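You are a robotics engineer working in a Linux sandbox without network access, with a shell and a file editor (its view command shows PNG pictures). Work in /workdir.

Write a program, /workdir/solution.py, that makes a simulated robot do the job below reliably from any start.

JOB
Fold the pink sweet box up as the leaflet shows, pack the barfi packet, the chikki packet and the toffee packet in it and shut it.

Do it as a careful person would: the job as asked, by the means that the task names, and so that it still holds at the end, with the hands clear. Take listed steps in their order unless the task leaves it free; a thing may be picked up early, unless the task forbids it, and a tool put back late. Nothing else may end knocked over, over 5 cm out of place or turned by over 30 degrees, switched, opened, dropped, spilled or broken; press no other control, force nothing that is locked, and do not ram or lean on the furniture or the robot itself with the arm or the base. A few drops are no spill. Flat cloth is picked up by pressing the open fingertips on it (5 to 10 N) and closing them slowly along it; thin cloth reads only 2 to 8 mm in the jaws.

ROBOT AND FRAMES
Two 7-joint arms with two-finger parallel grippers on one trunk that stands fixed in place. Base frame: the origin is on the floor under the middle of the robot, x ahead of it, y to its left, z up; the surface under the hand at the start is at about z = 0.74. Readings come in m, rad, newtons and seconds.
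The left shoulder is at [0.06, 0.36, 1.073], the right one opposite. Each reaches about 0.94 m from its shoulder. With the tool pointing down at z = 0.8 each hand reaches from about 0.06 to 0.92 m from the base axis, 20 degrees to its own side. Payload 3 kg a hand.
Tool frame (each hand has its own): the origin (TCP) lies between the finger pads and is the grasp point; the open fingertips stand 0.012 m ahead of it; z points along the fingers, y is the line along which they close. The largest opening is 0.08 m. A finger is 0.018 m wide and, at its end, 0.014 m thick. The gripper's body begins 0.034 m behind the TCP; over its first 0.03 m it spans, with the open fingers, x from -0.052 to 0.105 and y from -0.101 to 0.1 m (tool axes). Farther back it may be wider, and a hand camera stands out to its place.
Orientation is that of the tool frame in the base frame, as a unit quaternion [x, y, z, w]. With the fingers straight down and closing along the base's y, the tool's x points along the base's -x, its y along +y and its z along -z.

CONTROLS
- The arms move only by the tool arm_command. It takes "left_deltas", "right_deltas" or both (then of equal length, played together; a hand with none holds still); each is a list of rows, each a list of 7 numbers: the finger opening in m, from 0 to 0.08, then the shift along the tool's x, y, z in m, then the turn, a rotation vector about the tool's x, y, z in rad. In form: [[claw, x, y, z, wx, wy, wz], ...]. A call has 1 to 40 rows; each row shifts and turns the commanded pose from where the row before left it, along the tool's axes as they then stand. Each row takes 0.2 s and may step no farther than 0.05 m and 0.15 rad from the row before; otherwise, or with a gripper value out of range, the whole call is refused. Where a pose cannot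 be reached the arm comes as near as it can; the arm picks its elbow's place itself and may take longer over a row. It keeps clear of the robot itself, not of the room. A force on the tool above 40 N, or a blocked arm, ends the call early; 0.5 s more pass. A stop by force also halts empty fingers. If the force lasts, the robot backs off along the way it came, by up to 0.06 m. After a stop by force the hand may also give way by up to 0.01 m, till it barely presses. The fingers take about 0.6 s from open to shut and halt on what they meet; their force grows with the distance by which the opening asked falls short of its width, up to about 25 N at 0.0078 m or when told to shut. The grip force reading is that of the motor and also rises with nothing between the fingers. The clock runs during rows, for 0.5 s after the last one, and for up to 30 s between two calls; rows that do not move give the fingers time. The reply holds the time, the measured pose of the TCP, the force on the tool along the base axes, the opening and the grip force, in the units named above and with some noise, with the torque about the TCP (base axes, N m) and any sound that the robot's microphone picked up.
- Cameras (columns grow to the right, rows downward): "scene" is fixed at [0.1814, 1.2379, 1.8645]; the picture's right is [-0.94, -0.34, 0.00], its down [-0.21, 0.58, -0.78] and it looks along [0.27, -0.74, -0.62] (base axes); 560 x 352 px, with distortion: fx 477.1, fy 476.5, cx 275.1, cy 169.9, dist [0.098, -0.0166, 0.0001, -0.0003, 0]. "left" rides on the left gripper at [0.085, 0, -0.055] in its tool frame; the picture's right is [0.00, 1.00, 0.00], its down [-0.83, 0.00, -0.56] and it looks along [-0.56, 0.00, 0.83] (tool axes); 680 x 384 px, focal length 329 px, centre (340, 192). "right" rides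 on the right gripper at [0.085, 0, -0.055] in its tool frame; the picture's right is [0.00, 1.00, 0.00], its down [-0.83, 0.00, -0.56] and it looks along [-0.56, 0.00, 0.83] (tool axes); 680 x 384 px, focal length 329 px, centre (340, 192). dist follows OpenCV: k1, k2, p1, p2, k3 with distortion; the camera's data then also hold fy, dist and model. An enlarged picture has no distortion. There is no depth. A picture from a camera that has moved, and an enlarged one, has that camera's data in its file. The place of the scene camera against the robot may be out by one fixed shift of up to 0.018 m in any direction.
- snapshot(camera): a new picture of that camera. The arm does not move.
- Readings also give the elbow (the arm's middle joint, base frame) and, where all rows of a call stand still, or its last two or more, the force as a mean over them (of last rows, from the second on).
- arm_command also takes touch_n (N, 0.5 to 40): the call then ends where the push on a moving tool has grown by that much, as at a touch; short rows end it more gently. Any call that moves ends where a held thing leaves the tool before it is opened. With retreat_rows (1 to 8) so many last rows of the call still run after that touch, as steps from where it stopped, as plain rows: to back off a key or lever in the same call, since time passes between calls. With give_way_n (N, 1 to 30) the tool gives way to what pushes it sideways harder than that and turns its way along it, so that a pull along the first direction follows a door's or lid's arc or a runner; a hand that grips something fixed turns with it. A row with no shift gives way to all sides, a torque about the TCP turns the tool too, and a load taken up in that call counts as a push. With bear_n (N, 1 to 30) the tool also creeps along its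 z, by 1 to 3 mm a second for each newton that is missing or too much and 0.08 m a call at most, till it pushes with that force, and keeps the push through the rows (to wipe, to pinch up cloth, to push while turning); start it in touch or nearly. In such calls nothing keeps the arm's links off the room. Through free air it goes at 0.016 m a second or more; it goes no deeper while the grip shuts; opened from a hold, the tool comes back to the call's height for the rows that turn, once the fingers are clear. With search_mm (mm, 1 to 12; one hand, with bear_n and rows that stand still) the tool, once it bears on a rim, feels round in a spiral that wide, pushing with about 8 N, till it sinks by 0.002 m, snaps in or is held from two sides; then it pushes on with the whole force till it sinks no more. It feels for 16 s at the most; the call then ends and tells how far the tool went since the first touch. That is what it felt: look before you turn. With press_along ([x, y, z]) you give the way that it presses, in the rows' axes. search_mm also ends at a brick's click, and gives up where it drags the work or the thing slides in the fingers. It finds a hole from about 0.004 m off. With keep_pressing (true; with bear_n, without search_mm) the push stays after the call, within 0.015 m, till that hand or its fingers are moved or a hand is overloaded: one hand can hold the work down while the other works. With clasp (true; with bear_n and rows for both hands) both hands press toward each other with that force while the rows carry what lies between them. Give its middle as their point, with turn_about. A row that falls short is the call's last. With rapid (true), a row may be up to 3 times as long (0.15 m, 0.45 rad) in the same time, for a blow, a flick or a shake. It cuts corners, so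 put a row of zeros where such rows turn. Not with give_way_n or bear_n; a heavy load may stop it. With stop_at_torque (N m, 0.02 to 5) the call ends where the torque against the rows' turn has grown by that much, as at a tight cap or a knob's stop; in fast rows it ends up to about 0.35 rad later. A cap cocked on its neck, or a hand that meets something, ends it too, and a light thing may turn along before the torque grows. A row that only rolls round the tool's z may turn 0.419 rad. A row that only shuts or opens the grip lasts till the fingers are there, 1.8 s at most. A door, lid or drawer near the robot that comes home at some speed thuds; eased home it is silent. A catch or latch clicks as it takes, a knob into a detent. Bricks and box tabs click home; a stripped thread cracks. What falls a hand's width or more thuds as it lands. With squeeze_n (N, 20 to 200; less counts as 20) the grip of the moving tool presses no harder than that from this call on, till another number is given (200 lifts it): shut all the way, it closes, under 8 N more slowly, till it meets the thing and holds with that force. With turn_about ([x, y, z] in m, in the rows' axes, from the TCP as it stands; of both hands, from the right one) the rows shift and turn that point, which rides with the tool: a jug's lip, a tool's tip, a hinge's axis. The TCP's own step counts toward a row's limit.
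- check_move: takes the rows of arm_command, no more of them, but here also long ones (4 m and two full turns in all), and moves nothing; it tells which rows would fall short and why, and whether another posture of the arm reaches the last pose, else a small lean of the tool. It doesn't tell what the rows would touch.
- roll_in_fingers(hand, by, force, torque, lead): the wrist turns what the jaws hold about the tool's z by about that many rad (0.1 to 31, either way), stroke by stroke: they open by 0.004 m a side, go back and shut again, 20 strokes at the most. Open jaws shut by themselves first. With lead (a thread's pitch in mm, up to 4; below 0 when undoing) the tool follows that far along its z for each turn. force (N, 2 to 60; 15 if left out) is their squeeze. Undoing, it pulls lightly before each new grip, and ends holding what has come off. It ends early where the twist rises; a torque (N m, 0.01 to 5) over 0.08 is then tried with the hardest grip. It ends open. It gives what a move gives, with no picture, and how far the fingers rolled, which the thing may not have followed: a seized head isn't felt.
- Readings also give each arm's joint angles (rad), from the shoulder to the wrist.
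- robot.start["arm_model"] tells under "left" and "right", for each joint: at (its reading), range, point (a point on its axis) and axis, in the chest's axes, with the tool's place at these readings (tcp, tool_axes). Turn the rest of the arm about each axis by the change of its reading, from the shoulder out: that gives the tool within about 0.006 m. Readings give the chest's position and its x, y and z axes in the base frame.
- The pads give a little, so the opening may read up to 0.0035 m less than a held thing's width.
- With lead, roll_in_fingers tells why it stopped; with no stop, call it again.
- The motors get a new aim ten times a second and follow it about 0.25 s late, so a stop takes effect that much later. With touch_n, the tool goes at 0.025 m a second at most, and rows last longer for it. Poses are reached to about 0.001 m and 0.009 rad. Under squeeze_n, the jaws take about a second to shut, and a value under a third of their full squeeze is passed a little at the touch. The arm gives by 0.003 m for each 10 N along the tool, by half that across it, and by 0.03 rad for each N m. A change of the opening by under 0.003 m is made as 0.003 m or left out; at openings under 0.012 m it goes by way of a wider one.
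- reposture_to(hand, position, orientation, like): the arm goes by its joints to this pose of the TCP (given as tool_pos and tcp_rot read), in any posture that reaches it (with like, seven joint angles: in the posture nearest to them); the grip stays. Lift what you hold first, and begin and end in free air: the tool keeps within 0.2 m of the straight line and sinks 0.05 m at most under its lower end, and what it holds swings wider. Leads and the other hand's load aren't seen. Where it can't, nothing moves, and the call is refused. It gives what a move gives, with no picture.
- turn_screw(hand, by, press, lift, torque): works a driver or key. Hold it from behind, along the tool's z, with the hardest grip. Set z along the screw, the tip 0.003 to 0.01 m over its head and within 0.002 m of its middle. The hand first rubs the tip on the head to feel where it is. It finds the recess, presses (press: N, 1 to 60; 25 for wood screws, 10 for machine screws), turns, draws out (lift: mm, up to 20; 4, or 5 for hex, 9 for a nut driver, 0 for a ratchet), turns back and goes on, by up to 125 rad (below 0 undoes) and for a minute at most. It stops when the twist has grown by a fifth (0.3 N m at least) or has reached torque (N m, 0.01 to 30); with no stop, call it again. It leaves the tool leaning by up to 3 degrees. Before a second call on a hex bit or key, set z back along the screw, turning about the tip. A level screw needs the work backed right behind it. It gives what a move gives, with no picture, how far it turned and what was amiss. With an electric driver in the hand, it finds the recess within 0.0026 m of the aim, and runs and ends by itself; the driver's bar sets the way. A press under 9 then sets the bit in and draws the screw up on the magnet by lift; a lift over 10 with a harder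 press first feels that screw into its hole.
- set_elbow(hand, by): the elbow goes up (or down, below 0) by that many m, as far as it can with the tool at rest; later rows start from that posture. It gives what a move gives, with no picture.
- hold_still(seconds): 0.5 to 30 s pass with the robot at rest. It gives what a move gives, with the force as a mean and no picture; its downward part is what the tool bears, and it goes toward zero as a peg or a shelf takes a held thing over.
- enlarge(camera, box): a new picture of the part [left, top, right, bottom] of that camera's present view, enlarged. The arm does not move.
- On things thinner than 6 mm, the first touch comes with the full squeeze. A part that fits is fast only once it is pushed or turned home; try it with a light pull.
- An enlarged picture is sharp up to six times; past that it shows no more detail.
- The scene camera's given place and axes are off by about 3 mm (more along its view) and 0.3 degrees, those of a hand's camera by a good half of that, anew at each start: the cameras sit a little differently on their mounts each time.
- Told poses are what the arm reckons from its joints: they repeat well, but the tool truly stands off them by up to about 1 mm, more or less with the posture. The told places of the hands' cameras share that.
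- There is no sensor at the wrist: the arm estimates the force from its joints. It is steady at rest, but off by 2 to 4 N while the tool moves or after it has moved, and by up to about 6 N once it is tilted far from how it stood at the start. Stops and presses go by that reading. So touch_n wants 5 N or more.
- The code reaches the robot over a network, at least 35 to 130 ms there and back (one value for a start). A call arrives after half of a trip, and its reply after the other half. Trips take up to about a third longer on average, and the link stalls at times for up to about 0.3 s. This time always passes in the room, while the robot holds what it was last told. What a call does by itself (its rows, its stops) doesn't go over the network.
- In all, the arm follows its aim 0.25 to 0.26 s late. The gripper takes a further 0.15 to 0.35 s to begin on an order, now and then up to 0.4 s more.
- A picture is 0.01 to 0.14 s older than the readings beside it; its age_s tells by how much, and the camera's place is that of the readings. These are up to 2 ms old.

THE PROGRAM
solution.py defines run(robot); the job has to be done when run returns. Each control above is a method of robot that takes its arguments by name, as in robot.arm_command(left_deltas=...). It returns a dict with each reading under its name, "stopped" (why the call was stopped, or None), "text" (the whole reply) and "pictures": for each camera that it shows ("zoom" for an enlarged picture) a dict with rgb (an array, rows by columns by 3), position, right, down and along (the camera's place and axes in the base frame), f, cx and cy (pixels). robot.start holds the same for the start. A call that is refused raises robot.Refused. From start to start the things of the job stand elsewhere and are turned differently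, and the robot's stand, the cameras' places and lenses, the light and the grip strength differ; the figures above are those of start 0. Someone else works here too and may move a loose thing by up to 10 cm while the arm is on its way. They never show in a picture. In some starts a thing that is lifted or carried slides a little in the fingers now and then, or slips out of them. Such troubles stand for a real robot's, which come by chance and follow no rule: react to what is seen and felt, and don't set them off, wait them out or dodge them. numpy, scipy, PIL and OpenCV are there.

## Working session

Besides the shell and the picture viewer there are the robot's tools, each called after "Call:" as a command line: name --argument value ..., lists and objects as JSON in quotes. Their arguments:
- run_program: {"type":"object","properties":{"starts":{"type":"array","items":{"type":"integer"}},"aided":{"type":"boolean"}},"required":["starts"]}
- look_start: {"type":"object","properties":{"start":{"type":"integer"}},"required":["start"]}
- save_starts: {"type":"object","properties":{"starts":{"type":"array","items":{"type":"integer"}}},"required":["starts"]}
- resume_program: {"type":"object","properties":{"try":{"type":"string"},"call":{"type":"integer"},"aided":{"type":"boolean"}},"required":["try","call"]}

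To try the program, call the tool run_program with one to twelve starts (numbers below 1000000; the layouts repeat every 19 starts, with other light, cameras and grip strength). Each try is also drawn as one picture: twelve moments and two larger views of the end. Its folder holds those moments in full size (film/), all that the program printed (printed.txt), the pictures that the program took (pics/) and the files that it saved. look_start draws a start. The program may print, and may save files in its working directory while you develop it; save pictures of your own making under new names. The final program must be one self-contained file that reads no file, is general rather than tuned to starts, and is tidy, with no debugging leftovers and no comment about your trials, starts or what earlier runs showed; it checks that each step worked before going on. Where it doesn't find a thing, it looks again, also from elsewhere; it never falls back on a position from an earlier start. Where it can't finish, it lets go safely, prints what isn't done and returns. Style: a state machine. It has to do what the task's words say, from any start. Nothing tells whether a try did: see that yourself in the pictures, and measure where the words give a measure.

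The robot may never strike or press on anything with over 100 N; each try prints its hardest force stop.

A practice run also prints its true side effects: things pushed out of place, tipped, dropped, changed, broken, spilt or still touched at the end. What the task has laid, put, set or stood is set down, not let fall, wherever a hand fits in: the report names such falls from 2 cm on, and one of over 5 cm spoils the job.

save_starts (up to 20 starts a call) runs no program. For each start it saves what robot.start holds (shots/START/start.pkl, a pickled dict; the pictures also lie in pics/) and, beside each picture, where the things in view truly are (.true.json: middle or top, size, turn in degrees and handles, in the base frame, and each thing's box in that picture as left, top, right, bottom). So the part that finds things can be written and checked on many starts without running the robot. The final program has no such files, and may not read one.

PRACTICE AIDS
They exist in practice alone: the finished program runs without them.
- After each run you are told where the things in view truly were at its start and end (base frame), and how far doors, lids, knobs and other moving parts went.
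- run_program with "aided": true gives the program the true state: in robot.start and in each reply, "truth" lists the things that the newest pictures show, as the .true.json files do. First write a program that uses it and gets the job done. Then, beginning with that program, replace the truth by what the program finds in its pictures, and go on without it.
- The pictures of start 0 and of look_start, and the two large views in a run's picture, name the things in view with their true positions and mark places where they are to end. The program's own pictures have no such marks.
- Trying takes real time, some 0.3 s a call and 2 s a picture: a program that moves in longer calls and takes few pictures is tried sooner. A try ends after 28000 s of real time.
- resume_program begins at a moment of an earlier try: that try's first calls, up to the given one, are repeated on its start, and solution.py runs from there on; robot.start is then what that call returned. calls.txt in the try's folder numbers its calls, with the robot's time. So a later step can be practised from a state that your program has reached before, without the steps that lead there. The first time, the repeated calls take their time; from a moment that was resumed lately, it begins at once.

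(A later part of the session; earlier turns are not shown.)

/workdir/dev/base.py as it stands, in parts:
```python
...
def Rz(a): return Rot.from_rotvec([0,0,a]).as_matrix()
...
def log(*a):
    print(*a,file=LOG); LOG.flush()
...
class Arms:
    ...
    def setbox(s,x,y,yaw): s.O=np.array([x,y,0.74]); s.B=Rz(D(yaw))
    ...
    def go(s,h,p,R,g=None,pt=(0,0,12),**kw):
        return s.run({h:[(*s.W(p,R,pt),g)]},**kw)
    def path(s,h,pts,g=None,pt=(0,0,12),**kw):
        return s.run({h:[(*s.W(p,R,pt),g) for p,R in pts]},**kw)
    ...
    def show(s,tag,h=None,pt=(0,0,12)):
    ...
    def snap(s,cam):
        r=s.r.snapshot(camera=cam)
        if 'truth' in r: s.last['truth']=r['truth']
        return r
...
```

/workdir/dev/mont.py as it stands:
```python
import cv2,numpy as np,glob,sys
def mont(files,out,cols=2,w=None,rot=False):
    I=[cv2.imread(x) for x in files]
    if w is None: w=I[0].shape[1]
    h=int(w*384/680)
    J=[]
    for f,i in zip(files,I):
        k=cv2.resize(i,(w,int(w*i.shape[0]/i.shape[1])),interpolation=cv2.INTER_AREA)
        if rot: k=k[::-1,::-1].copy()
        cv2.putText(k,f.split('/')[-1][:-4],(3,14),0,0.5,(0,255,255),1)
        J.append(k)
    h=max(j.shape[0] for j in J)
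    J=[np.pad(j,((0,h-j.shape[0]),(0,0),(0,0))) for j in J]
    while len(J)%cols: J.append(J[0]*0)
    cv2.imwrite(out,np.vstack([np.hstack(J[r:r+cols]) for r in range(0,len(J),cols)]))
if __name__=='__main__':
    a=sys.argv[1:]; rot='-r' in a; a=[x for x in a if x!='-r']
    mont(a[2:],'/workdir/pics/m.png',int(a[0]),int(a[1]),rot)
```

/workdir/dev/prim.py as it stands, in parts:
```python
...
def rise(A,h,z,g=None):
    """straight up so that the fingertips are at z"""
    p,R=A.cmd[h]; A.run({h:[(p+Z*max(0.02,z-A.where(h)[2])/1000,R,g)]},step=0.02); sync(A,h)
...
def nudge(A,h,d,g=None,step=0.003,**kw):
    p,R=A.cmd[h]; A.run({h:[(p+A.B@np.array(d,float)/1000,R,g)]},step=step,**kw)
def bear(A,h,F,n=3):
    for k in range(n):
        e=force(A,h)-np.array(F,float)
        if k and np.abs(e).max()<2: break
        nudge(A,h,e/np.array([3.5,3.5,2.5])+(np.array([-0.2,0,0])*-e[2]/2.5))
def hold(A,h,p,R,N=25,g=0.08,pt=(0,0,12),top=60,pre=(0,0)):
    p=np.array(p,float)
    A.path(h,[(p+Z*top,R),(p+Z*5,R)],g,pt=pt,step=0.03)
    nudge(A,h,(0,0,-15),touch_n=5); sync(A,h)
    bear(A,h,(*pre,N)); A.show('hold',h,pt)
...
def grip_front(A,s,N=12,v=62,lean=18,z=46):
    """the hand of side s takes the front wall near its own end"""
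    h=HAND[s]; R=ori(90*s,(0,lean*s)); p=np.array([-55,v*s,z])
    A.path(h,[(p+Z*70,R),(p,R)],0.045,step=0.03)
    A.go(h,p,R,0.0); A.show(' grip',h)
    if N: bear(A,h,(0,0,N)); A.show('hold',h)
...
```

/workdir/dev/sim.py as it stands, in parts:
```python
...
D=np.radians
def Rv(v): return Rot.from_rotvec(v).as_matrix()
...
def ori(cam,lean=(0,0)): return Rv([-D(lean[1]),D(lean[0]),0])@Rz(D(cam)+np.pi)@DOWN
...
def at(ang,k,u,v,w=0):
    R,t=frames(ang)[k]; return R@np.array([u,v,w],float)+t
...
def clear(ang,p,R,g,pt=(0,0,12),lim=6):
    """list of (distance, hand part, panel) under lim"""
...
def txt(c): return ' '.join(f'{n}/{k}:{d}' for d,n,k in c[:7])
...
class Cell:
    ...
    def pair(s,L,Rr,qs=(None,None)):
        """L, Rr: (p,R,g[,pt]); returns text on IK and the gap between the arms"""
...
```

View /workdir/pics/m.png

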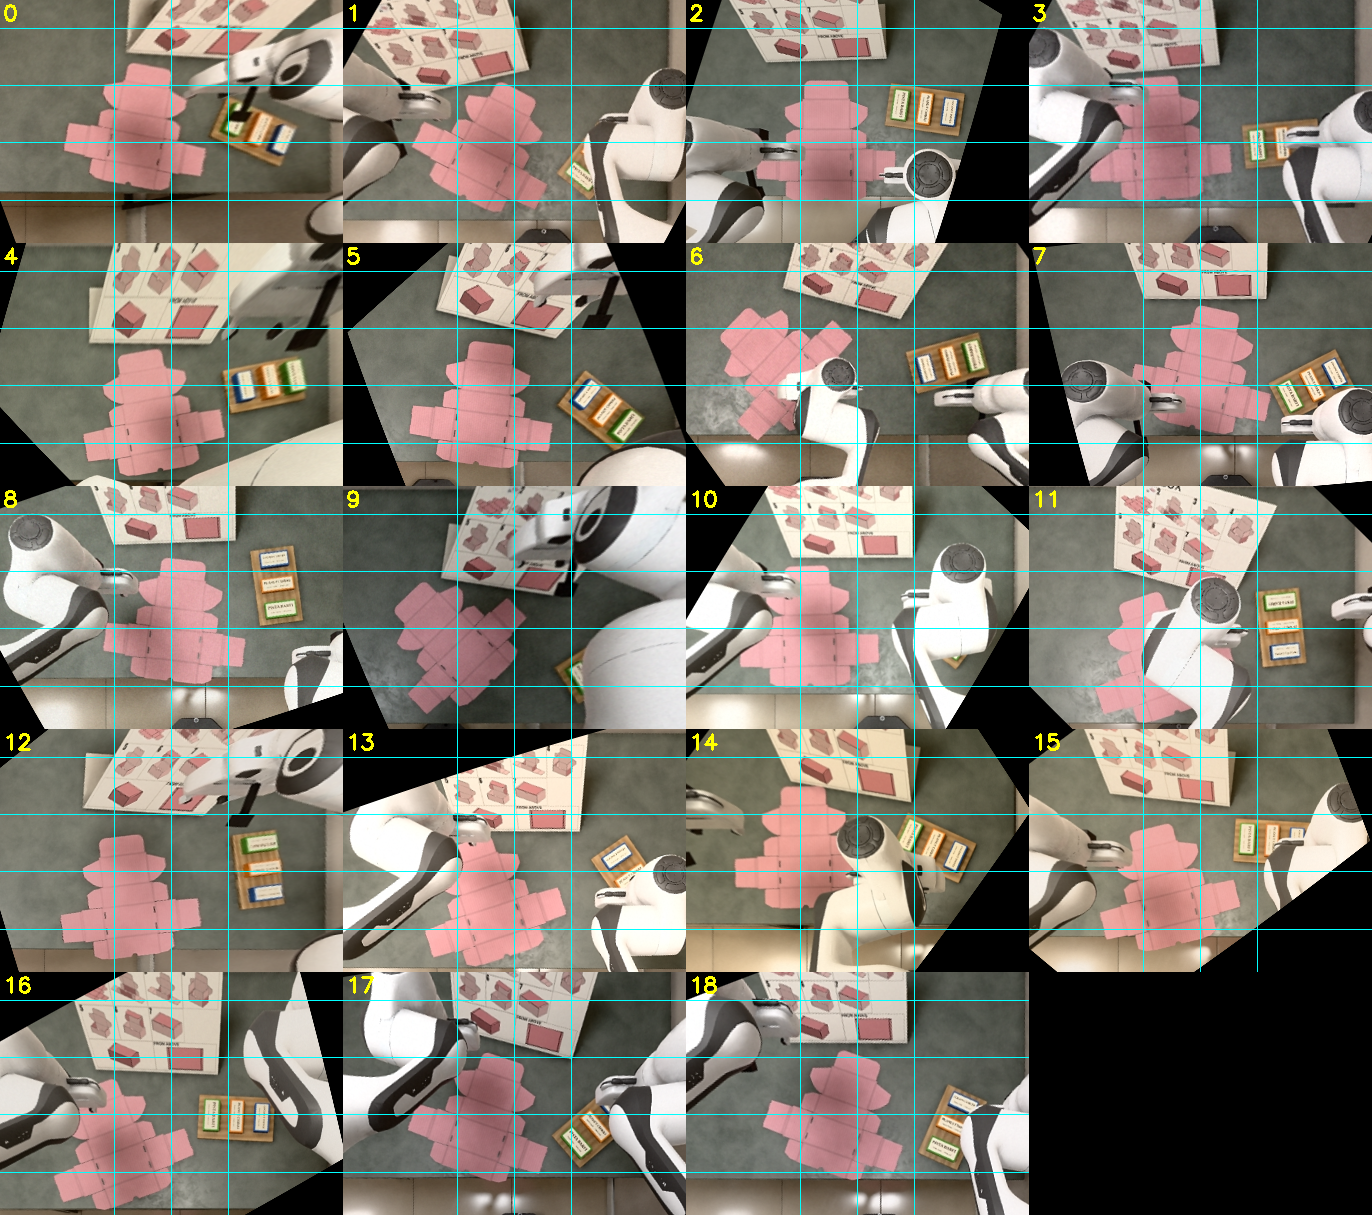

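```bash
cd /workdir; cat > dev/c1.py <<'E'
import sys; sys.path.insert(0,'dev')
from sim import *
cells=[Cell(0.42,0.15,10),Cell(0.44,0.07,-10),Cell(0.52,0.12,0),Cell(0.57,0.0,-12),Cell(0.6,0.18,0),Cell(0.57,0.14,-11)]
def about(P,a,p,R):
    Q=Rv([0,D(a),0]); P=np.array([P[0],0,P[1]]); return Q@(np.array(p,float)-P)+P,Q@R
print('tilt + hook')
for tl in (0,25,30):
  for lean in (45,60):
    pR,RR=about((-54,0),-tl,(-55,-62,46),ori(-90,(0,-18)))
    R=ori(180,(0,lean)); 
    for B in ((6,) if tl else (10,50,90)):
        c=at(dict(B=B),'T',258,57,-2); p=c-R[:,1]*40
        print(tl,lean,B,[c_.pair((p,R,80),(pR,RR,3)) for c_ in cells[::2]],txt(clear(dict(B=B,F=90),p,R,80)))
E
python dev/c1.py
```

```text
tilt + hook
0 45 10 ['l:err0 j4=61 low116 r:err0 j4=41 low133 gap142(hand/hand)', 'l:err0 j2=44 low116 r:err0 j6=46 low133 gap142(hand/hand)', 'l:err0 j2=20 low116 r:err0 j6=55 low133 gap142(hand/hand)'] tip+/T:-7.1 shank+/T:-0.8
0 45 50 ['l:err0 j4=44 low237 r:err0 j4=41 low133 gap141(hand/hand)', 'l:err0 j2=67 low237 r:err0 j6=46 low133 gap141(hand/hand)', 'l:err0 j2=54 low237 r:err0 j6=55 low133 gap141(hand/hand)'] tip+/T:-7.7 shank+/T:-4.5 shank2+/T:2.3
0 45 90 ['l:err0 j4=22 low268 r:err0 j4=41 low133 gap105(hand/arm)', 'l:err0 j4=45 low268 r:err0 j6=46 low133 gap105(hand/arm)', 'l:err0 j4=61 low268 r:err0 j6=55 low133 gap105(hand/arm)'] tip+/T:-7.6 shank+/T:-5.3 shank2+/T:0.8
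0 60 10 ['l:err0 j2=57 low92 r:err0 j4=41 low133 gap158(hand/hand)', 'l:err0 j2=40 low92 r:err0 j6=46 low133 gap158(hand/hand)', 'l:err4 j2=10 low93 r:err0 j6=55 low133 gap155(hand/hand)'] tip+/T:-5.8 shank+/T:-2.9 body/table:4.2
0 60 50 ['l:err0 j4=44 low214 r:err0 j4=41 low133 gap158(hand/hand)', 'l:err0 j2=63 low214 r:err0 j6=46 low133 gap158(hand/hand)', 'l:err0 j2=50 low214 r:err0 j6=55 low133 gap158(hand/hand)'] tip+/T:-6.1 shank+/T:-3.6 shank2+/T:3.9
0 60 90 ['l:err0 j4=21 low263 r:err0 j4=41 low133 gap123(hand/arm)', 'l:err0 j4=46 low263 r:err0 j6=46 low133 gap123(hand/arm)', 'l:err0 j4=62 low263 r:err0 j6=55 low133 gap123(hand/arm)'] tip+/T:-6.8 shank+/T:-3.4 shank2+/T:3.9
25 45 6 ['l:err0 j2=59 low101 r:err0 j4=41 low116 gap187(hand/hand)', 'l:err0 j2=42 low101 r:err0 j5=47 low116 gap187(hand/hand)', 'l:err1 j2=13 low102 r:err0 j6=35 low116 gap181(arm/hand)'] tip+/T:-7.1 shank+/T:-0.3
25 60 6 ['l:err0 j2=55 low78 r:err0 j4=41 low116 gap200(hand/hand)', 'l:err0 j2=38 low78 r:err0 j5=47 low116 gap200(hand/hand)', 'l:err10 j2=4 low78 r:err0 j6=35 low116 gap183(arm/hand)'] body/table:-10.0 tip+/T:-5.9 shank+/T:-2.7 body2/table:-2.0
30 45 6 ['l:err0 j2=59 low101 r:err0 j5=34 low108 gap198(hand/hand)', 'l:err0 j2=42 low101 r:err0 j5=39 low108 gap198(hand/hand)', 'l:err1 j2=13 low102 r:err0 j2=52 low108 gap181(arm/hand)'] tip+/T:-7.1 shank+/T:-0.3
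30 60 6 ['l:err0 j2=55 low78 r:err0 j5=34 low108 gap210(hand/hand)', 'l:err0 j2=38 low78 r:err0 j5=39 low108 gap210(hand/hand)', 'l:err10 j2=4 low78 r:err0 j2=52 low108 gap184(arm/hand)'] body/table:-10.0 tip+/T:-5.9 shank+/T:-2.7 body2/table:-2.0
```

```bash
cd /workdir; cat > dev/c1.py <<'E'
import sys; sys.path.insert(0,'dev')
from sim import *
cells=[Cell(0.42,0.15,10),Cell(0.52,0.12,0),Cell(0.57,0.0,-12),Cell(0.6,0.18,0)]
print('stage 2')
HL=((0,200,3),ori(90),80)
for B,r in ((52,220),(90,220),(118,220),(124,140),(130,58),(143,58)):
    R=ori(0,(20,0)); c=np.array([54+r*np.cos(D(B))+1.4*np.sin(D(B)),0,1.4+r*np.sin(D(B))-1.4*np.cos(D(B))])
    a=dict(B=B,F=83); pt=(-9,0,12.6)
    print(B,r,[c_.pair(HL,(c,R,0,pt)) for c_ in cells[::3]],txt(clear(a,c,R,0,pt)),'|',txt(clear(a,*HL,lim=12)))
print('back ear')
HR=((-55,-62,46),ori(-90,(0,-18)),3)
for phi,lam,z,e in ((0,28,30,49),(20,28,30,47),(45,26,30,44),(70,22,30,42),(90,18,30,40),(110,16,30,40),(130,14,30,40),(148,14,30,40)):
    a=dict(B=84,F=90,lfe=87,lbe=phi); R=ori(180,(-lam,0))
    c=at(a,'lbe',54+z,90+e,-1.4); pt=(np.interp(phi,[0,30,70,110],[0,9,9,-9]),-53.5,12.6)
    print(phi,c.round(),[c_.pair((c,R,80,pt),HR) for c_ in cells[1::2]],txt(clear(a,c,R,80,pt,lim=8)))
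E
python dev/c1.py
```

```text
stage 2
52 220 ['l:err0 j4=16 low97 r:err464 j7=0 low255 gap147(arm/hand)', 'l:err0 j4=48 low97 r:err160 j4=28 low245 gap147(arm/hand)'] tip+/T:-4.0 tip-/T:-4.0 shank+/T:-2.9 shank-/T:-2.9 | tip+/li:-0.4 tip-/li:-0.4
90 220 ['l:err0 j4=16 low97 r:err368 j7=0 low268 gap86(arm/hand)', 'l:err0 j4=48 low97 r:err67 j4=16 low268 gap91(arm/hand)'] tip+/T:0.0 tip-/T:0.0 shank+/T:5.4 shank-/T:5.4 | tip+/li:-0.4 tip-/li:-0.4
118 220 ['l:err0 j4=16 low97 r:err344 j7=0 low268 gap43(arm/hand)', 'l:err0 j4=48 low97 r:err0 j2=39 low268 gap42(arm/hand)'] tip+/T:0.0 tip-/T:0.0 | tip+/li:-0.4 tip-/li:-0.4 wrist/lw:7.6 box/lw:9.0
124 140 ['l:err0 j4=16 low97 r:err343 j7=0 low201 gap50(arm/hand)', 'l:err0 j4=48 low97 r:err3 j4=18 low201 gap47(arm/hand)'] tip+/L:0.3 tip-/L:0.3 | tip+/li:-0.4 tip-/li:-0.4 box/lw:4.9 wrist/lw:10.9
130 58 ['l:err0 j4=16 low97 r:err349 j7=0 low130 gap60(hand/hand)', 'l:err0 j4=48 low97 r:err35 j2=22 low132 gap68(hand/hand)'] tip+/B:0.8 tip-/B:0.8 | tip+/li:-0.4 tip-/li:-0.4 box/lw:3.7
143 58 ['l:err0 j4=16 low97 r:err347 j7=0 low120 gap54(hand/hand)', 'l:err0 j4=48 low97 r:err29 j2=22 low123 gap64(hand/hand)'] tip+/B:0.5 tip-/B:0.5 | tip+/li:-0.4 tip-/li:-0.4
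back ear
0 [ 59. 139.  31.] ['l:err0 j6=9 low109 r:err0 j6=46 low133 gap118(hand/hand)', 'l:err0 j6=18 low109 r:err0 j6=55 low133 gap118(hand/hand)'] tip-/lbe:-1.9 shank-/lbe:-0.8 body/lw:4.2 shank2-/lbe:4.5 body2/lw:5.7
20 [ 42. 135.  33.] ['l:err0 j6=8 low114 r:err0 j6=46 low133 gap113(hand/hand)', 'l:err0 j6=17 low114 r:err0 j6=55 low133 gap113(hand/hand)'] shank-/lbe:-3.8 tip-/lbe:-3.3 shank2-/lbe:4.1
45 [ 27. 122.  34.] ['l:err0 j6=11 low118 r:err0 j6=46 low133 gap100(hand/hand)', 'l:err0 j6=19 low118 r:err0 j6=55 low133 gap100(hand/hand)'] shank-/lbe:-5.3 tip-/lbe:-4.3 shank2-/lbe:4.1
70 [ 18. 106.  35.] ['l:err0 j6=17 low123 r:err0 j6=46 low133 gap84(hand/hand)', 'l:err0 j6=25 low123 r:err0 j6=55 low133 gap84(hand/hand)'] shank-/lbe:-6.3 tip-/lbe:-2.1 shank2-/lbe:2.9
90 [17. 91. 35.] ['l:err0 j6=23 low123 r:err0 j6=46 low133 gap70(hand/hand)', 'l:err0 j6=30 low123 r:err0 j6=55 low133 gap70(hand/hand)'] shank-/lbe:-4.5 tip-/lbe:0.0 shank2-/lbe:1.9 shank-/lfe:3.8 shank2-/lfe:5.2 tip-/lfe:6.5 body/lfe:7.6
110 [19. 78. 35.] ['l:err0 j6=26 low122 r:err0 j6=46 low133 gap56(hand/hand)', 'l:err0 j6=33 low122 r:err0 j6=55 low133 gap56(hand/hand)'] shank-/lbe:-1.8 tip-/lbe:0.1 tip-/lfe:0.8 shank-/lfe:2.0 shank2-/lfe:2.5 shank2-/lbe:3.3 body/lfe:3.6
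130 [26. 65. 35.] ['l:err0 j4=29 low123 r:err0 j6=46 low133 gap44(hand/hand)', 'l:err0 j6=37 low123 r:err0 j6=55 low133 gap44(hand/hand)'] tip-/lbe:0.2 shank-/lbe:0.3 shank2-/lbe:4.0 box/lw:7.8
148 [35. 57. 34.] ['l:err0 j4=32 low122 r:err0 j6=46 low133 gap36(hand/hand)', 'l:err0 j6=38 low122 r:err0 j6=55 low133 gap36(hand/hand)'] box/lw:-1.2 cam/F:-0.8 cam/lfe:-0.6 tip-/lbe:0.2 shank-/lbe:2.3 shank2-/lbe:5.5 box/L:6.4
```

```bash
cd /workdir; cat > dev/p1.py <<'E'
def about(P,a,p,R):
    Q=Rv([0,D(a),0]); P=np.array([P[0],0,P[1]]); return Q@(np.array(p,float)-P)+P,Q@R
def flapz(A):
    for t in A.last['truth']:
        if t['name'].endswith('tuck flap'): return np.round(A.B.T@(np.array(t['centre'])-A.O)*1000)
def run(robot):
    A=Arms(robot); A.setbox(0.5691,0.1417,-11.28); A.grip['left']=0.08; A.grip['right']=0.08
    rise(A,'left',130); rise(A,'right',130)
    pt=(9,40,0); RL=ori(180,(0,45))
    A.path('left',[((100,220,160),RL),((250,135,80),RL)],0.08,pt=pt)
    grip_front(A,-1,N=0)
    for a in (10,16,20,24):
        A.go('right',*about((-55.4,0),-a,(-55,-62,46.5),ori(-90,(0,-18))),ang=0.04); A.snap('left'); A.show(f'tilt{a}','right'); log(flapz(A))
E
cat dev/base.py dev/prim.py dev/p1.py > solution.py
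```

```text
(no output)
```

Call:
resume_program --try "018_start0" --call 23 --aided true

```text
start 0: the program ran to its end; ended at 59 s after 13 calls; force stops 0; side effects: sweet box front is still touched; picture: runs/022_start0/film.png
truly, at the start (base frame, m): pink sweet box middle [0.569, 0.142, 0.741], turned -101.0 degrees; barfi packet middle [0.665, -0.184, 0.758], turned 156.0 degrees; pink sweet box inside top [0.573, 0.141, 0.743], turned -101.0 degrees; chikki packet middle [0.631, -0.262, 0.758], turned 156.0 degrees; toffee packet middle [0.596, -0.34, 0.758], turned 156.0 degrees; pink sweet box back wall middle [0.657, 0.125, 0.741], turned to -0.0 degrees (shut 90.0, open 0.0); pink sweet box left back ear middle [0.677, 0.237, 0.741], turned to 0.0 degrees (shut 90.0, open 0.0); pink sweet box left outer wall middle [0.593, 0.269, 0.741], turned to -0.0 degrees (shut 90.0, open 0.0); pink sweet box lid middle [0.744, 0.109, 0.741], turned to -0.0 degrees (shut 90.0, open 0.0); pink sweet box left lid wing middle [0.763, 0.215, 0.741], turned to 0.0 degrees (shut 90.0, open 0.0); pink sweet box left wall top middle [0.6, 0.307, 0.741], turned to 0.0 degrees (shut 90.0, open 0.0); pink sweet box front wall middle [0.481, 0.158, 0.741], turned to 0.0 degrees (shut 90.0, open 0.0); pink sweet box right back ear middle [0.635, 0.014, 0.741], turned to 0.0 degrees (shut 90.0, open 0.0); pink sweet box left front ear middle [0.504, 0.27, 0.741], turned to -0.0 degrees (shut 90.0, open 0.0); pink sweet box left inner wall middle [0.607, 0.344, 0.741], turned to 0.0 degrees (shut 90.0, open 0.0); pink sweet box right outer wall middle [0.545, 0.015, 0.741], turned to -0.0 degrees (shut 90.0, open 0.0)
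truly, at the end (base frame, m): pink sweet box middle [0.568, 0.142, 0.742], turned -101.0 degrees; barfi packet middle [0.665, -0.184, 0.758], turned 156.0 degrees; pink sweet box inside top [0.572, 0.142, 0.743], turned -101.0 degrees; chikki packet middle [0.631, -0.262, 0.758], turned 156.0 degrees; toffee packet middle [0.596, -0.34, 0.758], turned 156.0 degrees; pink sweet box right front ear middle [0.479, 0.044, 0.773], turned to -1.0 degrees (shut 90.0, open 0.0); pink sweet box front wall middle [0.501, 0.156, 0.774], turned to 66.2 degrees (shut 90.0, open 0.0); pink sweet box right outer wall middle [0.543, 0.016, 0.742], turned to 0.1 degrees (shut 90.0, open 0.0); pink sweet box left lid wing middle [0.762, 0.214, 0.742], turned to 0.1 degrees (shut 90.0, open 0.0); pink sweet box tuck flap middle [0.824, 0.092, 0.742], turned to 0.0 degrees (shut 90.0, open 0.0); pink sweet box lid middle [0.742, 0.108, 0.742], turned to 0.1 degrees (shut 90.0, open 0.0); pink sweet box right back ear middle [0.632, 0.014, 0.742], turned to 0.2 degrees (shut 90.0, open 0.0); pink sweet box left front ear middle [0.523, 0.267, 0.772], turned to -1.0 degrees (shut 90.0, open 0.0); pink sweet box back wall middle [0.656, 0.125, 0.742], turned to -0.0 degrees (shut 90.0, open 0.0); pink sweet box left back ear middle [0.676, 0.237, 0.742], turned to 0.1 degrees (shut 90.0, open 0.0); pink sweet box left outer wall middle [0.593, 0.269, 0.742], turned to 0.1 degrees (shut 90.0, open 0.0)
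truly, parts that move: pink sweet box back wall turns from 90 (shut) to 0 (open) degrees: -0 at the start, -0 to 0.1 on the way, -0 at the end; pink sweet box left back ear turns from 90 (shut) to 0 (open) degrees: 0 at the start, 0 to 0.1 on the way, 0.1 at the end; pink sweet box left outer wall turns from 90 (shut) to 0 (open) degrees: -0 at the start, -0 to 0.1 on the way, 0.1 at the end; pink sweet box lid turns from 90 (shut) to 0 (open) degrees: -0 at the start, -0 to 0.1 on the way, 0.1 at the end; pink sweet box left lid wing turns from 90 (shut) to 0 (open) degrees: 0 at the start, 0 to 0.1 on the way, 0.1 at the end; pink sweet box left wall top turns from 90 (shut) to 0 (open) degrees: 0 at the start, 0 to 0 on the way, 0 at the end; pink sweet box front wall turns from 90 (shut) to 0 (open) degrees: 0 at the start, 0 to 90.1 on the way, 66.2 at the end; pink sweet box right back ear turns from 90 (shut) to 0 (open) degrees: 0 at the start, 0 to 0.2 on the way, 0.2 at the end
```

```bash
cd /workdir; d=$(ls -d runs/*|tail -1); echo $d; grep -v 'stopped in row' $d/log.txt; tail -3 $d/calls.txt; python dev/mont.py 2 500 $d/pics/*left.png
```

```text
runs/022_start0
  >> left hand out of reach, approached as far as the arm can: row 19 (row 19: the arm is stretched; short by 0.015 m and 0.0 rad)
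 grip t=54.5 r [-54.9 -62.2  45.6] F[0.8 2.8 1.1] g3.0 e[0 0 0] F=90.1 lfe=-1.0 rfe=-1.0 box[ 0 -1  2] -11 0
tilt10 t=56.1 r [-62.6 -61.9  46.1] F[ 2.4  2.3 -0.3] g3.0 e[0 0 0] F=79.8 lfe=-1.0 box[0 0 2] -11 0
[261.   0.   2.]
tilt16 t=57.3 r [-67.1 -61.9  44.4] F[1.7 1.3 1.1] g3.0 e[0 0 0] F=74.2 lfe=-1.0 box[-1  0  2] -11 0
[261.   0.   2.]
tilt20 t=58.3 r [-70.  -61.6  44. ] F[2.2 0.6 0.6] g3.0 e[0 0 0] F=69.9 lfe=-1.0 box[-1  1  2] -11 0
[261.   1.   2.]
tilt24 t=59.4 r [-73.5 -61.8  42.5] F[ 2.6 -0.4  0.7] g3.0 e[0 0 0] F=66.2 lfe=-1.0 box[-1  0  2] -11 0
[260.   1.   2.]
34 58.4 s snapshot
35 59.4 s arm_command
36 59.4 s snapshot
```

View /workdir/pics/m.png

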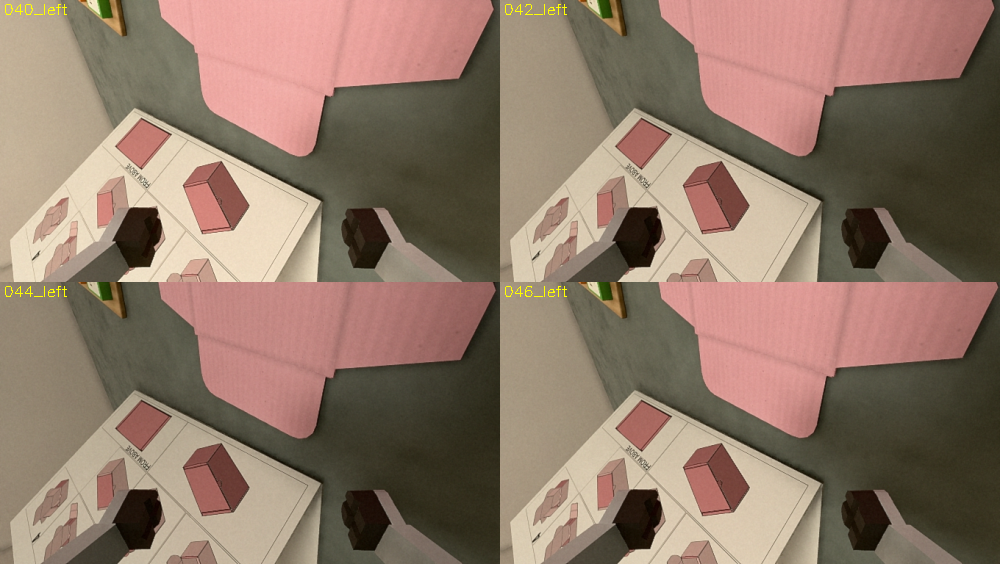

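```bash
cd /workdir; cat >> dev/prim.py <<'E'
def about(P,a,p,R):
    Q=Rv([0,D(a),0]); P=np.array([P[0],0,P[1]]); return Q@(np.array(p,float)-P)+P,Q@R
def part(A,name):
    for t in A.last['truth']:
        if t['name'].endswith(name): return np.round(A.B.T@(np.array(t['centre'])-A.O)*1000)
def raise_back(A,to):
    pt=(9,40,0); uh=250
    def hook(lean,yaw=12): return Rz(D(yaw))@ori(180,(0,lean))
    grip_front(A,-1,N=0)
    def slope(g,du=0):
        p,R=about((-54,1.4),g,(-55,-62,46.5),ori(-90,(0,-18)))
        return p+[348*(1-np.cos(D(g)))+du,0,348*np.sin(D(g))],R
    A.path('right',[slope(g,-g) for g in (3,8,16)],step=0.02)
    A.setbox(*to)
    A.path('right',[slope(g,-8) for g in (18,25,32)],step=0.015,ang=0.04)
    A.path('left',[((100,240,150),hook(40)),((uh,135,70),hook(40)),((uh,110,23),hook(40))],0.08,pt=pt)
    A.snap('left'); A.show('inclined','left',pt); log(part(A,'flap'))
    A.go('left',(uh-8,77,23),hook(40),pt=pt,step=0.006); A.show('under','left',pt)
    W={'left':[],'right':[]}
    for g,z,l in ((28,32,44),(22,42,50),(14,48,55),(6,48,55),(0,48,55)):
        W['left'].append((*A.W((uh-8*g/32,77,z),hook(l),pt),0.08)); W['right'].append((*A.W(*slope(g,-8*g/32)),0))
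    A.run(W,step=0.012); A.snap('left'); A.show('down','right'); log(part(A,'flap'))
    bear(A,'right',(0,0,12))
    r=uh-54
    arcp=lambda a:((54+r*np.cos(D(a)),77,1.4+r*np.sin(D(a))),hook(60,12))
    A.path('left',[arcp(a) for a in range(20,101,10)],pt=pt,step=0.025); A.show('up','left',pt)
    A.last=A.r.hold_still(seconds=4); A.snap('left'); A.show('dwell','left',pt)
    A.path('left',[arcp(a) for a in range(90,41,-10)],pt=pt,step=0.025); A.show('back','left',pt)
    p,R=arcp(42); A.path('left',[(np.add(p,(0,70,10)),R),((20,230,180),ori(135,(0,15)))],pt=pt); A.snap('scene'); A.show('off','left',pt)
E
cat > dev/p1.py <<'E'
def run(robot):
    A=Arms(robot); A.setbox(0.5691,0.1417,-11.28); A.grip['left']=0.08; A.grip['right']=0.08
    rise(A,'left',130); rise(A,'right',130)
    A.go('left',(-20,230,160),ori(180,(0,20)))
    raise_back(A,(0.535,0.15,0))
E
cat dev/base.py dev/prim.py dev/p1.py > solution.py
```

```text
(no output)
```

Call:
resume_program --try "018_start0" --call 23 --aided true

```text
start 0: the program ran to its end; ended at 84 s after 20 calls; force stops 0; side effects: sweet box front is still touched; picture: runs/023_start0/film.png
truly, at the start (base frame, m): pink sweet box middle [0.569, 0.142, 0.741], turned -101.0 degrees; barfi packet middle [0.665, -0.184, 0.758], turned 156.0 degrees; pink sweet box inside top [0.573, 0.141, 0.743], turned -101.0 degrees; chikki packet middle [0.631, -0.262, 0.758], turned 156.0 degrees; toffee packet middle [0.596, -0.34, 0.758], turned 156.0 degrees; pink sweet box back wall middle [0.657, 0.125, 0.741], turned to -0.0 degrees (shut 90.0, open 0.0); pink sweet box left back ear middle [0.677, 0.237, 0.741], turned to 0.0 degrees (shut 90.0, open 0.0); pink sweet box left outer wall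 middle [0.593, 0.269, 0.741], turned to -0.0 degrees (shut 90.0, open 0.0); pink sweet box lid middle [0.744, 0.109, 0.741], turned to -0.0 degrees (shut 90.0, open 0.0); pink sweet box left lid wing middle [0.763, 0.215, 0.741], turned to 0.0 degrees (shut 90.0, open 0.0); pink sweet box left wall top middle [0.6, 0.307, 0.741], turned to 0.0 degrees (shut 90.0, open 0.0); pink sweet box front wall middle [0.481, 0.158, 0.741], turned to 0.0 degrees (shut 90.0, open 0.0); pink sweet box right back ear middle [0.635, 0.014, 0.741], turned to 0.0 degrees (shut 90.0, open 0.0); pink sweet box left front ear middle [0.504, 0.27, 0.741], turned to -0.0 degrees (shut 90.0, open 0.0); pink sweet box left inner wall middle [0.607, 0.344, 0.741], turned to 0.0 degrees (shut 90.0, open 0.0); pink sweet box right outer wall middle [0.545, 0.015, 0.741], turned to -0.0 degrees (shut 90.0, open 0.0)
truly, at the end (base frame, m): pink sweet box middle [0.535, 0.149, 0.741], turned -90.0 degrees; pink sweet box inside top [0.539, 0.149, 0.743], turned -90.0 degrees; pink sweet box right front ear middle [0.48, 0.035, 0.776], turned to -1.5 degrees (shut 90.0, open 0.0); pink sweet box front wall middle [0.481, 0.149, 0.777], turned to 89.9 degrees (shut 90.0, open 0.0); pink sweet box right outer wall middle [0.535, 0.02, 0.742], turned to 0.5 degrees (shut 90.0, open 0.0); pink sweet box right back ear middle [0.617, 0.035, 0.76], turned to 0.2 degrees (shut 90.0, open 0.0); pink sweet box back wall middle [0.619, 0.149, 0.761], turned to 33.4 degrees (shut 90.0, open 0.0); pink sweet box left front ear middle [0.481, 0.263, 0.776], turned to -1.0 degrees (shut 90.0, open 0.0); pink sweet box left inner wall middle [0.535, 0.355, 0.742], turned to -0.0 degrees (shut 90.0, open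 0.0); pink sweet box left wall top middle [0.535, 0.317, 0.742], turned to 0.0 degrees (shut 90.0, open 0.0); pink sweet box left outer wall middle [0.535, 0.278, 0.742], turned to 0.5 degrees (shut 90.0, open 0.0); pink sweet box left back ear middle [0.617, 0.263, 0.76], turned to 0.0 degrees (shut 90.0, open 0.0); pink sweet box left lid wing middle [0.688, 0.257, 0.815], turned to 7.9 degrees (shut 90.0, open 0.0); pink sweet box right lid wing middle [0.69, 0.041, 0.812], turned to 0.0 degrees (shut 90.0, open 0.0); pink sweet box lid middle [0.69, 0.149, 0.812], turned to 3.8 degrees (shut 90.0, open 0.0); pink sweet box tuck flap middle [0.762, 0.149, 0.853], turned to -19.7 degrees (shut 90.0, open 0.0)
truly, parts that move: pink sweet box back wall turns from 90 (shut) to 0 (open) degrees: -0 at the start, -0 to 73.8 on the way, 33.4 at the end; pink sweet box left back ear turns from 90 (shut) to 0 (open) degrees: 0 at the start, 0 to 0 on the way, 0 at the end; pink sweet box left outer wall turns from 90 (shut) to 0 (open) degrees: -0 at the start, -0 to 0.7 on the way, 0.5 at the end; pink sweet box lid turns from 90 (shut) to 0 (open) degrees: -0 at the start, -0 to 9.4 on the way, 3.8 at the end; pink sweet box left lid wing turns from 90 (shut) to 0 (open) degrees: 0 at the start, 0 to 19.9 on the way, 7.9 at the end; pink sweet box left wall top turns from 90 (shut) to 0 (open) degrees: 0 at the start, 0 to 0 on the way, 0 at the end; pink sweet box front wall turns from 90 (shut) to 0 (open) degrees: 0 at the start, 0 to 106 on the way, 89.9 at the end; pink sweet box right back ear turns from 90 (shut) to 0 (open) degrees: 0 at the start, -1.2 to 0.2 on the way, 0.2 at the end
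```

```bash
cd /workdir; d=$(ls -d runs/*|tail -1); echo $d; grep -v 'stopped in row' $d/log.txt; tail -1 $d/calls.txt; python dev/mont.py 2 500 $d/pics/*left.png $d/pics/*scene.png
```

```text
runs/023_start0
 grip t=52.8 r [-54.9 -61.7  46.4] F[1.5 0.6 0.9] g3.0 e[0 0 0] F=90.3 lfe=-1.0 rfe=-1.0 box[ 0 -1  1] -11 0
inclined t=60.7 l [251.1 110.1  22.1] F[-0.6  3.4 -1.1] g80.0 e[0 0 0] B=1.8 F=87.6 L=1.8 lfe=-1.0 box[ 35  -2 156] 0 34
[257.  -1.  18.]
under t=62.5 l [242.4  77.8  21.2] F[-0.7  1.8 -1.3] g80.0 e[0 0 0] B=1.8 F=87.0 L=3.1 T=0.8 lfe=-1.0 box[ 35  -2 156] 0 35
down t=67.3 r [-54.7 -62.2  47.1] F[0.7 0.7 0.7] g3.0 e[0 0 0] B=2.0 F=95.7 L=2.6 T=0.8 lfe=-1.0 ro=0.7 box[ 0 -1  7] 0 6
[258.  -2.  47.]
up t=73.2 l [ 24.8  81.2 195.9] F[7.9 7.8 1.7] g80.0 e[ 1 -1  0] B=73.8 F=106.0 L=9.3 T=-40.1 lfe=-1.0 lo=0.7 lw=19.9 rbe=-1.2 ro=2.4 box[-9  2 17] 3 17
dwell t=77.8 l [ 24.7  81.  196. ] F[7.1 8.3 2. ] g80.0 e[ 1 -1  0] B=73.8 F=106.0 L=9.4 T=-40.2 lfe=-1.0 lo=0.7 lw=19.8 rbe=-1.2 ro=2.4 box[-9  2 17] 4 17
back t=80.5 l [181.4  76.9 150.5] F[ 0.1  2.  -1.4] g80.0 e[0 0 0] B=43.9 F=93.0 L=5.2 T=-19.7 lfe=-1.0 lo=0.7 lw=7.9 ro=0.7 box[ 0 -1  4] 0 3
off t=83.4 l [ 21.8 229.7 178.3] F[ 1.2  1.4 -2. ] g80.0 e[0 0 0] B=33.4 F=89.9 L=3.8 T=-19.7 lfe=-1.0 lo=0.5 lw=7.9 ro=0.5 box[ 0 -1  1] 0 0
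43 83.5 s snapshot
```

View /workdir/pics/m.png

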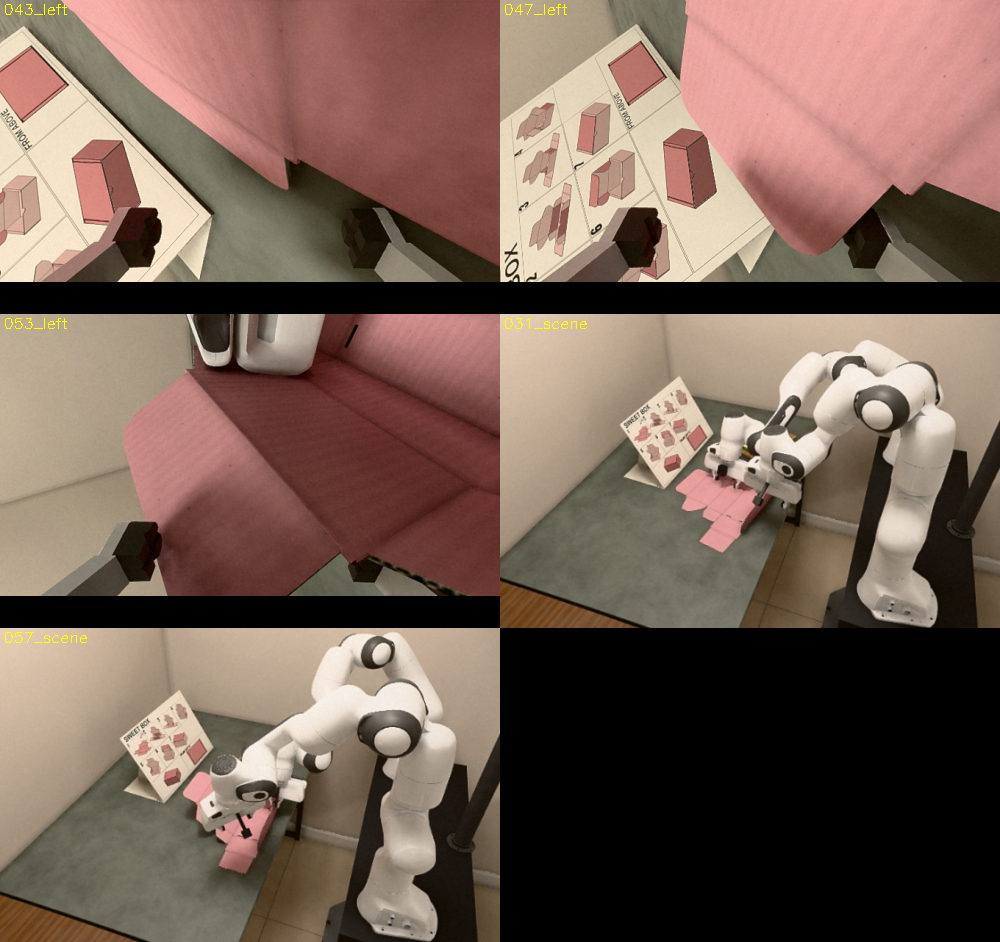

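```bash
cd /workdir; python - <<'E'
s=open('dev/prim.py').read()
i=s.index("    bear(A,'right',(0,0,12))\n    r=uh-54")
s=s[:i]+'''    nudge(A,'right',(0,0,0),g=0.03); rise(A,'right',110)
    RH=ori(180,(8,-15))
    A.go('right',(-20,-70,110),RH,0.0)
    hold(A,'right',(-20,-70,6),RH,20,g=0.0,top=30)
    r=uh-54
    arcp=lambda a:((54+r*np.cos(D(a)),77,1.4+r*np.sin(D(a))),hook(min(68,50+a/2),12))
    A.path('left',[arcp(a) for a in range(20,101,10)],pt=pt,step=0.025); A.show('up','left',pt)
    A.last=A.r.hold_still(seconds=4); A.snap('left'); A.show('dwell','left',pt)
    A.path('left',[arcp(a) for a in range(90,41,-10)],pt=pt,step=0.025); A.show('back','left',pt)
    p,R=arcp(44); A.path('left',[(np.add(p,(0,80,10)),R),((20,230,180),ori(135,(0,15)))],pt=pt); A.show('off','left',pt)
def overfold_back(A,top=144):
    rise(A,'right',130)
    A.run({'left':[(*A.W((0,200,100),ori(90)),0.08)],'right':[(*A.W((0,-120,300),ori(-90)),0)]})
    hold(A,'left',(0,200,5),ori(90),25,top=30)
    R=ori(0,(20,0)); pt=(-9,0,12.6); v=-15
    def at(a,r,w=1.4): return (54+r*np.cos(D(a))+w*np.sin(D(a)),v,1.4+r*np.sin(D(a))-w*np.cos(D(a)))
    A.path('right',[((150,-60,290),ori(-45,(10,0))),((235,v,250),ori(0,(5,0))),((235,v,165),ori(0,(5,0)))],0.0,pt=pt); A.snap('scene'); A.show('behind','right',pt)
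    fwd=[(at(a,218),ori(0,(min(20,a/4-8),0))) for a in range(55,121,8)]+[(at(121+9*k,218-160*k),R) for k in (0.25,0.5,0.75,1)]
    A.path('right',fwd[:9],pt=pt,step=0.025); A.snap('scene'); A.show('over','right',pt)
    A.path('right',fwd[9:],pt=pt,step=0.015); A.show('slid','right',pt)
    for a in (135,140,top):
        A.go('right',at(a,58),R,pt=pt,step=0.003); A.show(f'press{a}','right',pt)
    A.last=A.r.hold_still(seconds=7); A.snap('scene'); A.show('dwell','right',pt)
    A.path('right',[(at(130,58),R)]+fwd[:1:-1],pt=pt,step=0.025); A.show('back','right',pt)
    A.go('right',np.add(fwd[2][0],(10,0,60)),fwd[2][1],pt=pt); A.snap('scene'); A.show('off','right',pt)
'''
s=s.replace("uh=250","uh=255")
open('dev/prim.py','w').write(s)
E
cat >> dev/p1.py <<'E'
    overfold_back(A)
E
cat dev/base.py dev/prim.py dev/p1.py > solution.py
```

```text
(no output)
```

Call:
resume_program --try "018_start0" --call 23 --aided true

```text
start 0: the program ran to its end; ended at 130 s after 45 calls; force stops 0; side effects: sweet box left inner is still touched; picture: runs/024_start0/film.png
truly, at the start (base frame, m): pink sweet box middle [0.569, 0.142, 0.741], turned -101.0 degrees; barfi packet middle [0.665, -0.184, 0.758], turned 156.0 degrees; pink sweet box inside top [0.573, 0.141, 0.743], turned -101.0 degrees; chikki packet middle [0.631, -0.262, 0.758], turned 156.0 degrees; toffee packet middle [0.596, -0.34, 0.758], turned 156.0 degrees; pink sweet box back wall middle [0.657, 0.125, 0.741], turned to -0.0 degrees (shut 90.0, open 0.0); pink sweet box left back ear middle [0.677, 0.237, 0.741], turned to 0.0 degrees (shut 90.0, open 0.0); pink sweet box left outer wall middle [0.593, 0.269, 0.741], turned to -0.0 degrees (shut 90.0, open 0.0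); pink sweet box lid middle [0.744, 0.109, 0.741], turned to -0.0 degrees (shut 90.0, open 0.0); pink sweet box left lid wing middle [0.763, 0.215, 0.741], turned to 0.0 degrees (shut 90.0, open 0.0); pink sweet box left wall top middle [0.6, 0.307, 0.741], turned to 0.0 degrees (shut 90.0, open 0.0); pink sweet box front wall middle [0.481, 0.158, 0.741], turned to 0.0 degrees (shut 90.0, open 0.0); pink sweet box right back ear middle [0.635, 0.014, 0.741], turned to 0.0 degrees (shut 90.0, open 0.0); pink sweet box left front ear middle [0.504, 0.27, 0.741], turned to -0.0 degrees (shut 90.0, open 0.0); pink sweet box left inner wall middle [0.607, 0.344, 0.741], turned to 0.0 degrees (shut 90.0, open 0.0); pink sweet box right outer wall middle [0.545, 0.015, 0.741], turned to -0.0 degrees (shut 90.0, open 0.0)
truly, at the end (base frame, m): pink sweet box middle [0.535, 0.146, 0.742], turned -91.0 degrees; barfi packet middle [0.665, -0.184, 0.758], turned 156.0 degrees; pink sweet box inside top [0.539, 0.145, 0.743], turned -91.0 degrees; chikki packet middle [0.631, -0.262, 0.758], turned 156.0 degrees; pink sweet box left inner wall middle [0.541, 0.352, 0.741], turned to 0.2 degrees (shut 90.0, open 0.0); pink sweet box left wall top middle [0.54, 0.313, 0.741], turned to -0.2 degrees (shut 90.0, open 0.0); pink sweet box left outer wall middle [0.539, 0.275, 0.742], turned to -0.0 degrees (shut 90.0, open 0.0); pink sweet box left front ear middle [0.479, 0.261, 0.775], turned to -1.0 degrees (shut 90.0, open 0.0); pink sweet box left back ear middle [0.626, 0.257, 0.742], turned to 0.0 degrees (shut 90.0, open 0.0); pink sweet box left lid wing middle [0.715, 0.249, 0.742], turned to 0.3 degrees (shut 90.0, open 0.0); pink sweet box front wall middle [0.477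, 0.147, 0.776], turned to 82.6 degrees (shut 90.0, open 0.0); pink sweet box back wall middle [0.625, 0.143, 0.742], turned to 0.1 degrees (shut 90.0, open 0.0); pink sweet box lid middle [0.713, 0.141, 0.742], turned to -0.2 degrees (shut 90.0, open 0.0); pink sweet box right back ear middle [0.62, 0.029, 0.742], turned to 0.3 degrees (shut 90.0, open 0.0); pink sweet box right lid wing middle [0.709, 0.033, 0.742], turned to 0.0 degrees (shut 90.0, open 0.0); pink sweet box tuck flap middle [0.797, 0.139, 0.742], turned to 0.3 degrees (shut 90.0, open 0.0)
truly, parts that move: pink sweet box back wall turns from 90 (shut) to 0 (open) degrees: -0 at the start, -0 to 2.1 on the way, 0.1 at the end; pink sweet box left back ear turns from 90 (shut) to 0 (open) degrees: 0 at the start, 0 to 0 on the way, 0 at the end; pink sweet box left outer wall turns from 90 (shut) to 0 (open) degrees: -0 at the start, -0 to -0 on the way, -0 at the end; pink sweet box lid turns from 90 (shut) to 0 (open) degrees: -0 at the start, -0.3 to 2.2 on the way, -0.2 at the end; pink sweet box left lid wing turns from 90 (shut) to 0 (open) degrees: 0 at the start, 0 to 0.3 on the way, 0.3 at the end; pink sweet box left wall top turns from 90 (shut) to 0 (open) degrees: 0 at the start, -0.2 to 0 on the way, -0.2 at the end; pink sweet box front wall turns from 90 (shut) to 0 (open) degrees: 0 at the start, 0 to 95.8 on the way, 82.6 at the end; pink sweet box right back ear turns from 90 (shut) to 0 (open) degrees: 0 at the start, 0 to 0.3 on the way, 0.3 at the end
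```

```bash
cd /workdir; d=$(ls -d runs/*|tail -1); echo $d; grep -v 'stopped in row' $d/log.txt; tail -1 $d/calls.txt; python dev/mont.py 3 440 $(ls $d/pics/*left.png|tail -2) $(ls $d/pics/*scene.png|tail -4)
```

```text
runs/024_start0
 grip t=52.9 r [-54.6 -61.6  46.2] F[0.9 1.3 1.1] g3.0 e[0 0 0] F=89.9 lfe=-1.0 rfe=-1.0 box[ 0 -1  2] -11 0
inclined t=61.1 l [255.4 111.2  21.4] F[ 1.3  1.7 -1.5] g80.0 e[0 0 0] B=1.7 F=87.4 L=1.8 lfe=-1.0 box[ 35  -1 157] 0 34
[257.   1.  18.]
under t=62.9 l [247.8  78.   21.1] F[-1.   2.1 -1.9] g80.0 e[0 0 0] B=1.8 F=87.3 L=2.2 lfe=-1.0 box[ 36  -1 156] -1 35
down t=67.7 r [-54.5 -62.2  47. ] F[0.  1.1 0.8] g3.0 e[0 0 0] B=2.0 F=95.8 L=2.2 lfe=-1.0 ro=0.5 box[ 0 -1  7] 0 6
[258.  -2.  46.]
hold t=79.1 r [-19.7 -70.2   4.5] F[-0.7 -2.  19.7] g0.0 e[ 0 -1  0] F=82.7 lfe=-1.0 box[ 2 -4  1] -1 0
up t=83.2 l [ 20.2  76.7 197.3] F[ 1.   2.  -0.9] g80.0 e[0 0 0] F=82.7 lfe=-1.0 box[ 2 -4  1] -1 0
dwell t=87.8 l [ 20.4  76.4 197.4] F[ 0.8  1.9 -0.8] g80.0 e[0 0 0] F=82.7 lfe=-1.0 box[ 2 -4  1] -1 0
back t=90.4 l [184.6  77.4 153.7] F[ 0.4  1.7 -2.5] g80.0 e[0 0 0] F=82.7 lfe=-1.0 box[ 2 -4  1] -1 0
off t=93.8 l [ 20.9 229.9 178.2] F[0.4 2.2 0.8] g80.0 e[0 0 0] F=82.7 lfe=-1.0 box[ 2 -4  1] -1 0
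hold t=104.5 l [  1.4 200.1   3.2] F[ 0.6  0.7 23.4] g80.0 e[0 0 0] F=82.7 lfe=-1.0 box[ 0 -4  2] -1 0
  >> right hand out of reach, approached as far as the arm can: row 7 (row 7: the arm is stretched; short by 0.019 m and 0.087 rad)
behind t=106.6 r [133.  -64.  289.6] F[0.8 0.7 1.1] g0.0 e[0 0 0] F=82.7 box[ 0 -4  2] -1 0
  >> right hand out of reach, approached as far as the arm can: row 1 (row 1: the arm is stretched; short by 0.015 m and 0.087 rad)
over t=107.4 r [133.6 -63.2 286.3] F[0.7 0.3 1.7] g0.0 e[0 0 0] F=82.7 box[ 0 -4  2] -1 0
slid t=113.1 r [ 17.6 -15.5  46.5] F[-1.3  1.   1. ] g0.0 e[0 0 0] F=82.7 box[ 0 -4  2] -1 0
press135 t=114.1 r [ 15.  -15.6  43.4] F[-0.8  1.5  1.7] g0.0 e[0 0 0] F=82.7 box[ 0 -4  2] -1 0
press140 t=115.1 r [ 11.1 -15.4  40.4] F[-0.1  1.3  2.2] g0.0 e[0 0 0] F=82.7 box[ 0 -4  2] -1 0
press144 t=116.0 r [  8.4 -15.4  36.7] F[0.2 1.8 0.9] g0.0 e[0 0 0] F=82.7 box[ 0 -4  2] -1 0
dwell t=123.6 r [  8.5 -15.6  36.5] F[-0.1  1.9  0.8] g0.0 e[0 0 0] F=82.7 box[ 0 -4  2] -1 0
  >> right hand out of reach, approached as far as the arm can: row 21 (row 21: the arm is stretched; short by 0.014 m and 0.017 rad)
back t=128.6 r [ 98.3 -16.2 214.4] F[-0.1 -0.1  1.6] g0.0 e[0 0 0] F=82.7 box[ 0 -4  2] -1 0
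  >> right hand out of reach, approached as far as the arm can: row 1 (row 1: the arm is stretched; short by 0.032 m and 0.017 rad)
off t=129.4 r [ 98.5 -16.4 215.7] F[0.  0.6 0.1] g0.0 e[0 0 0] F=82.6 box[ 0 -4  2] -1 0
68 129.5 s snapshot
```

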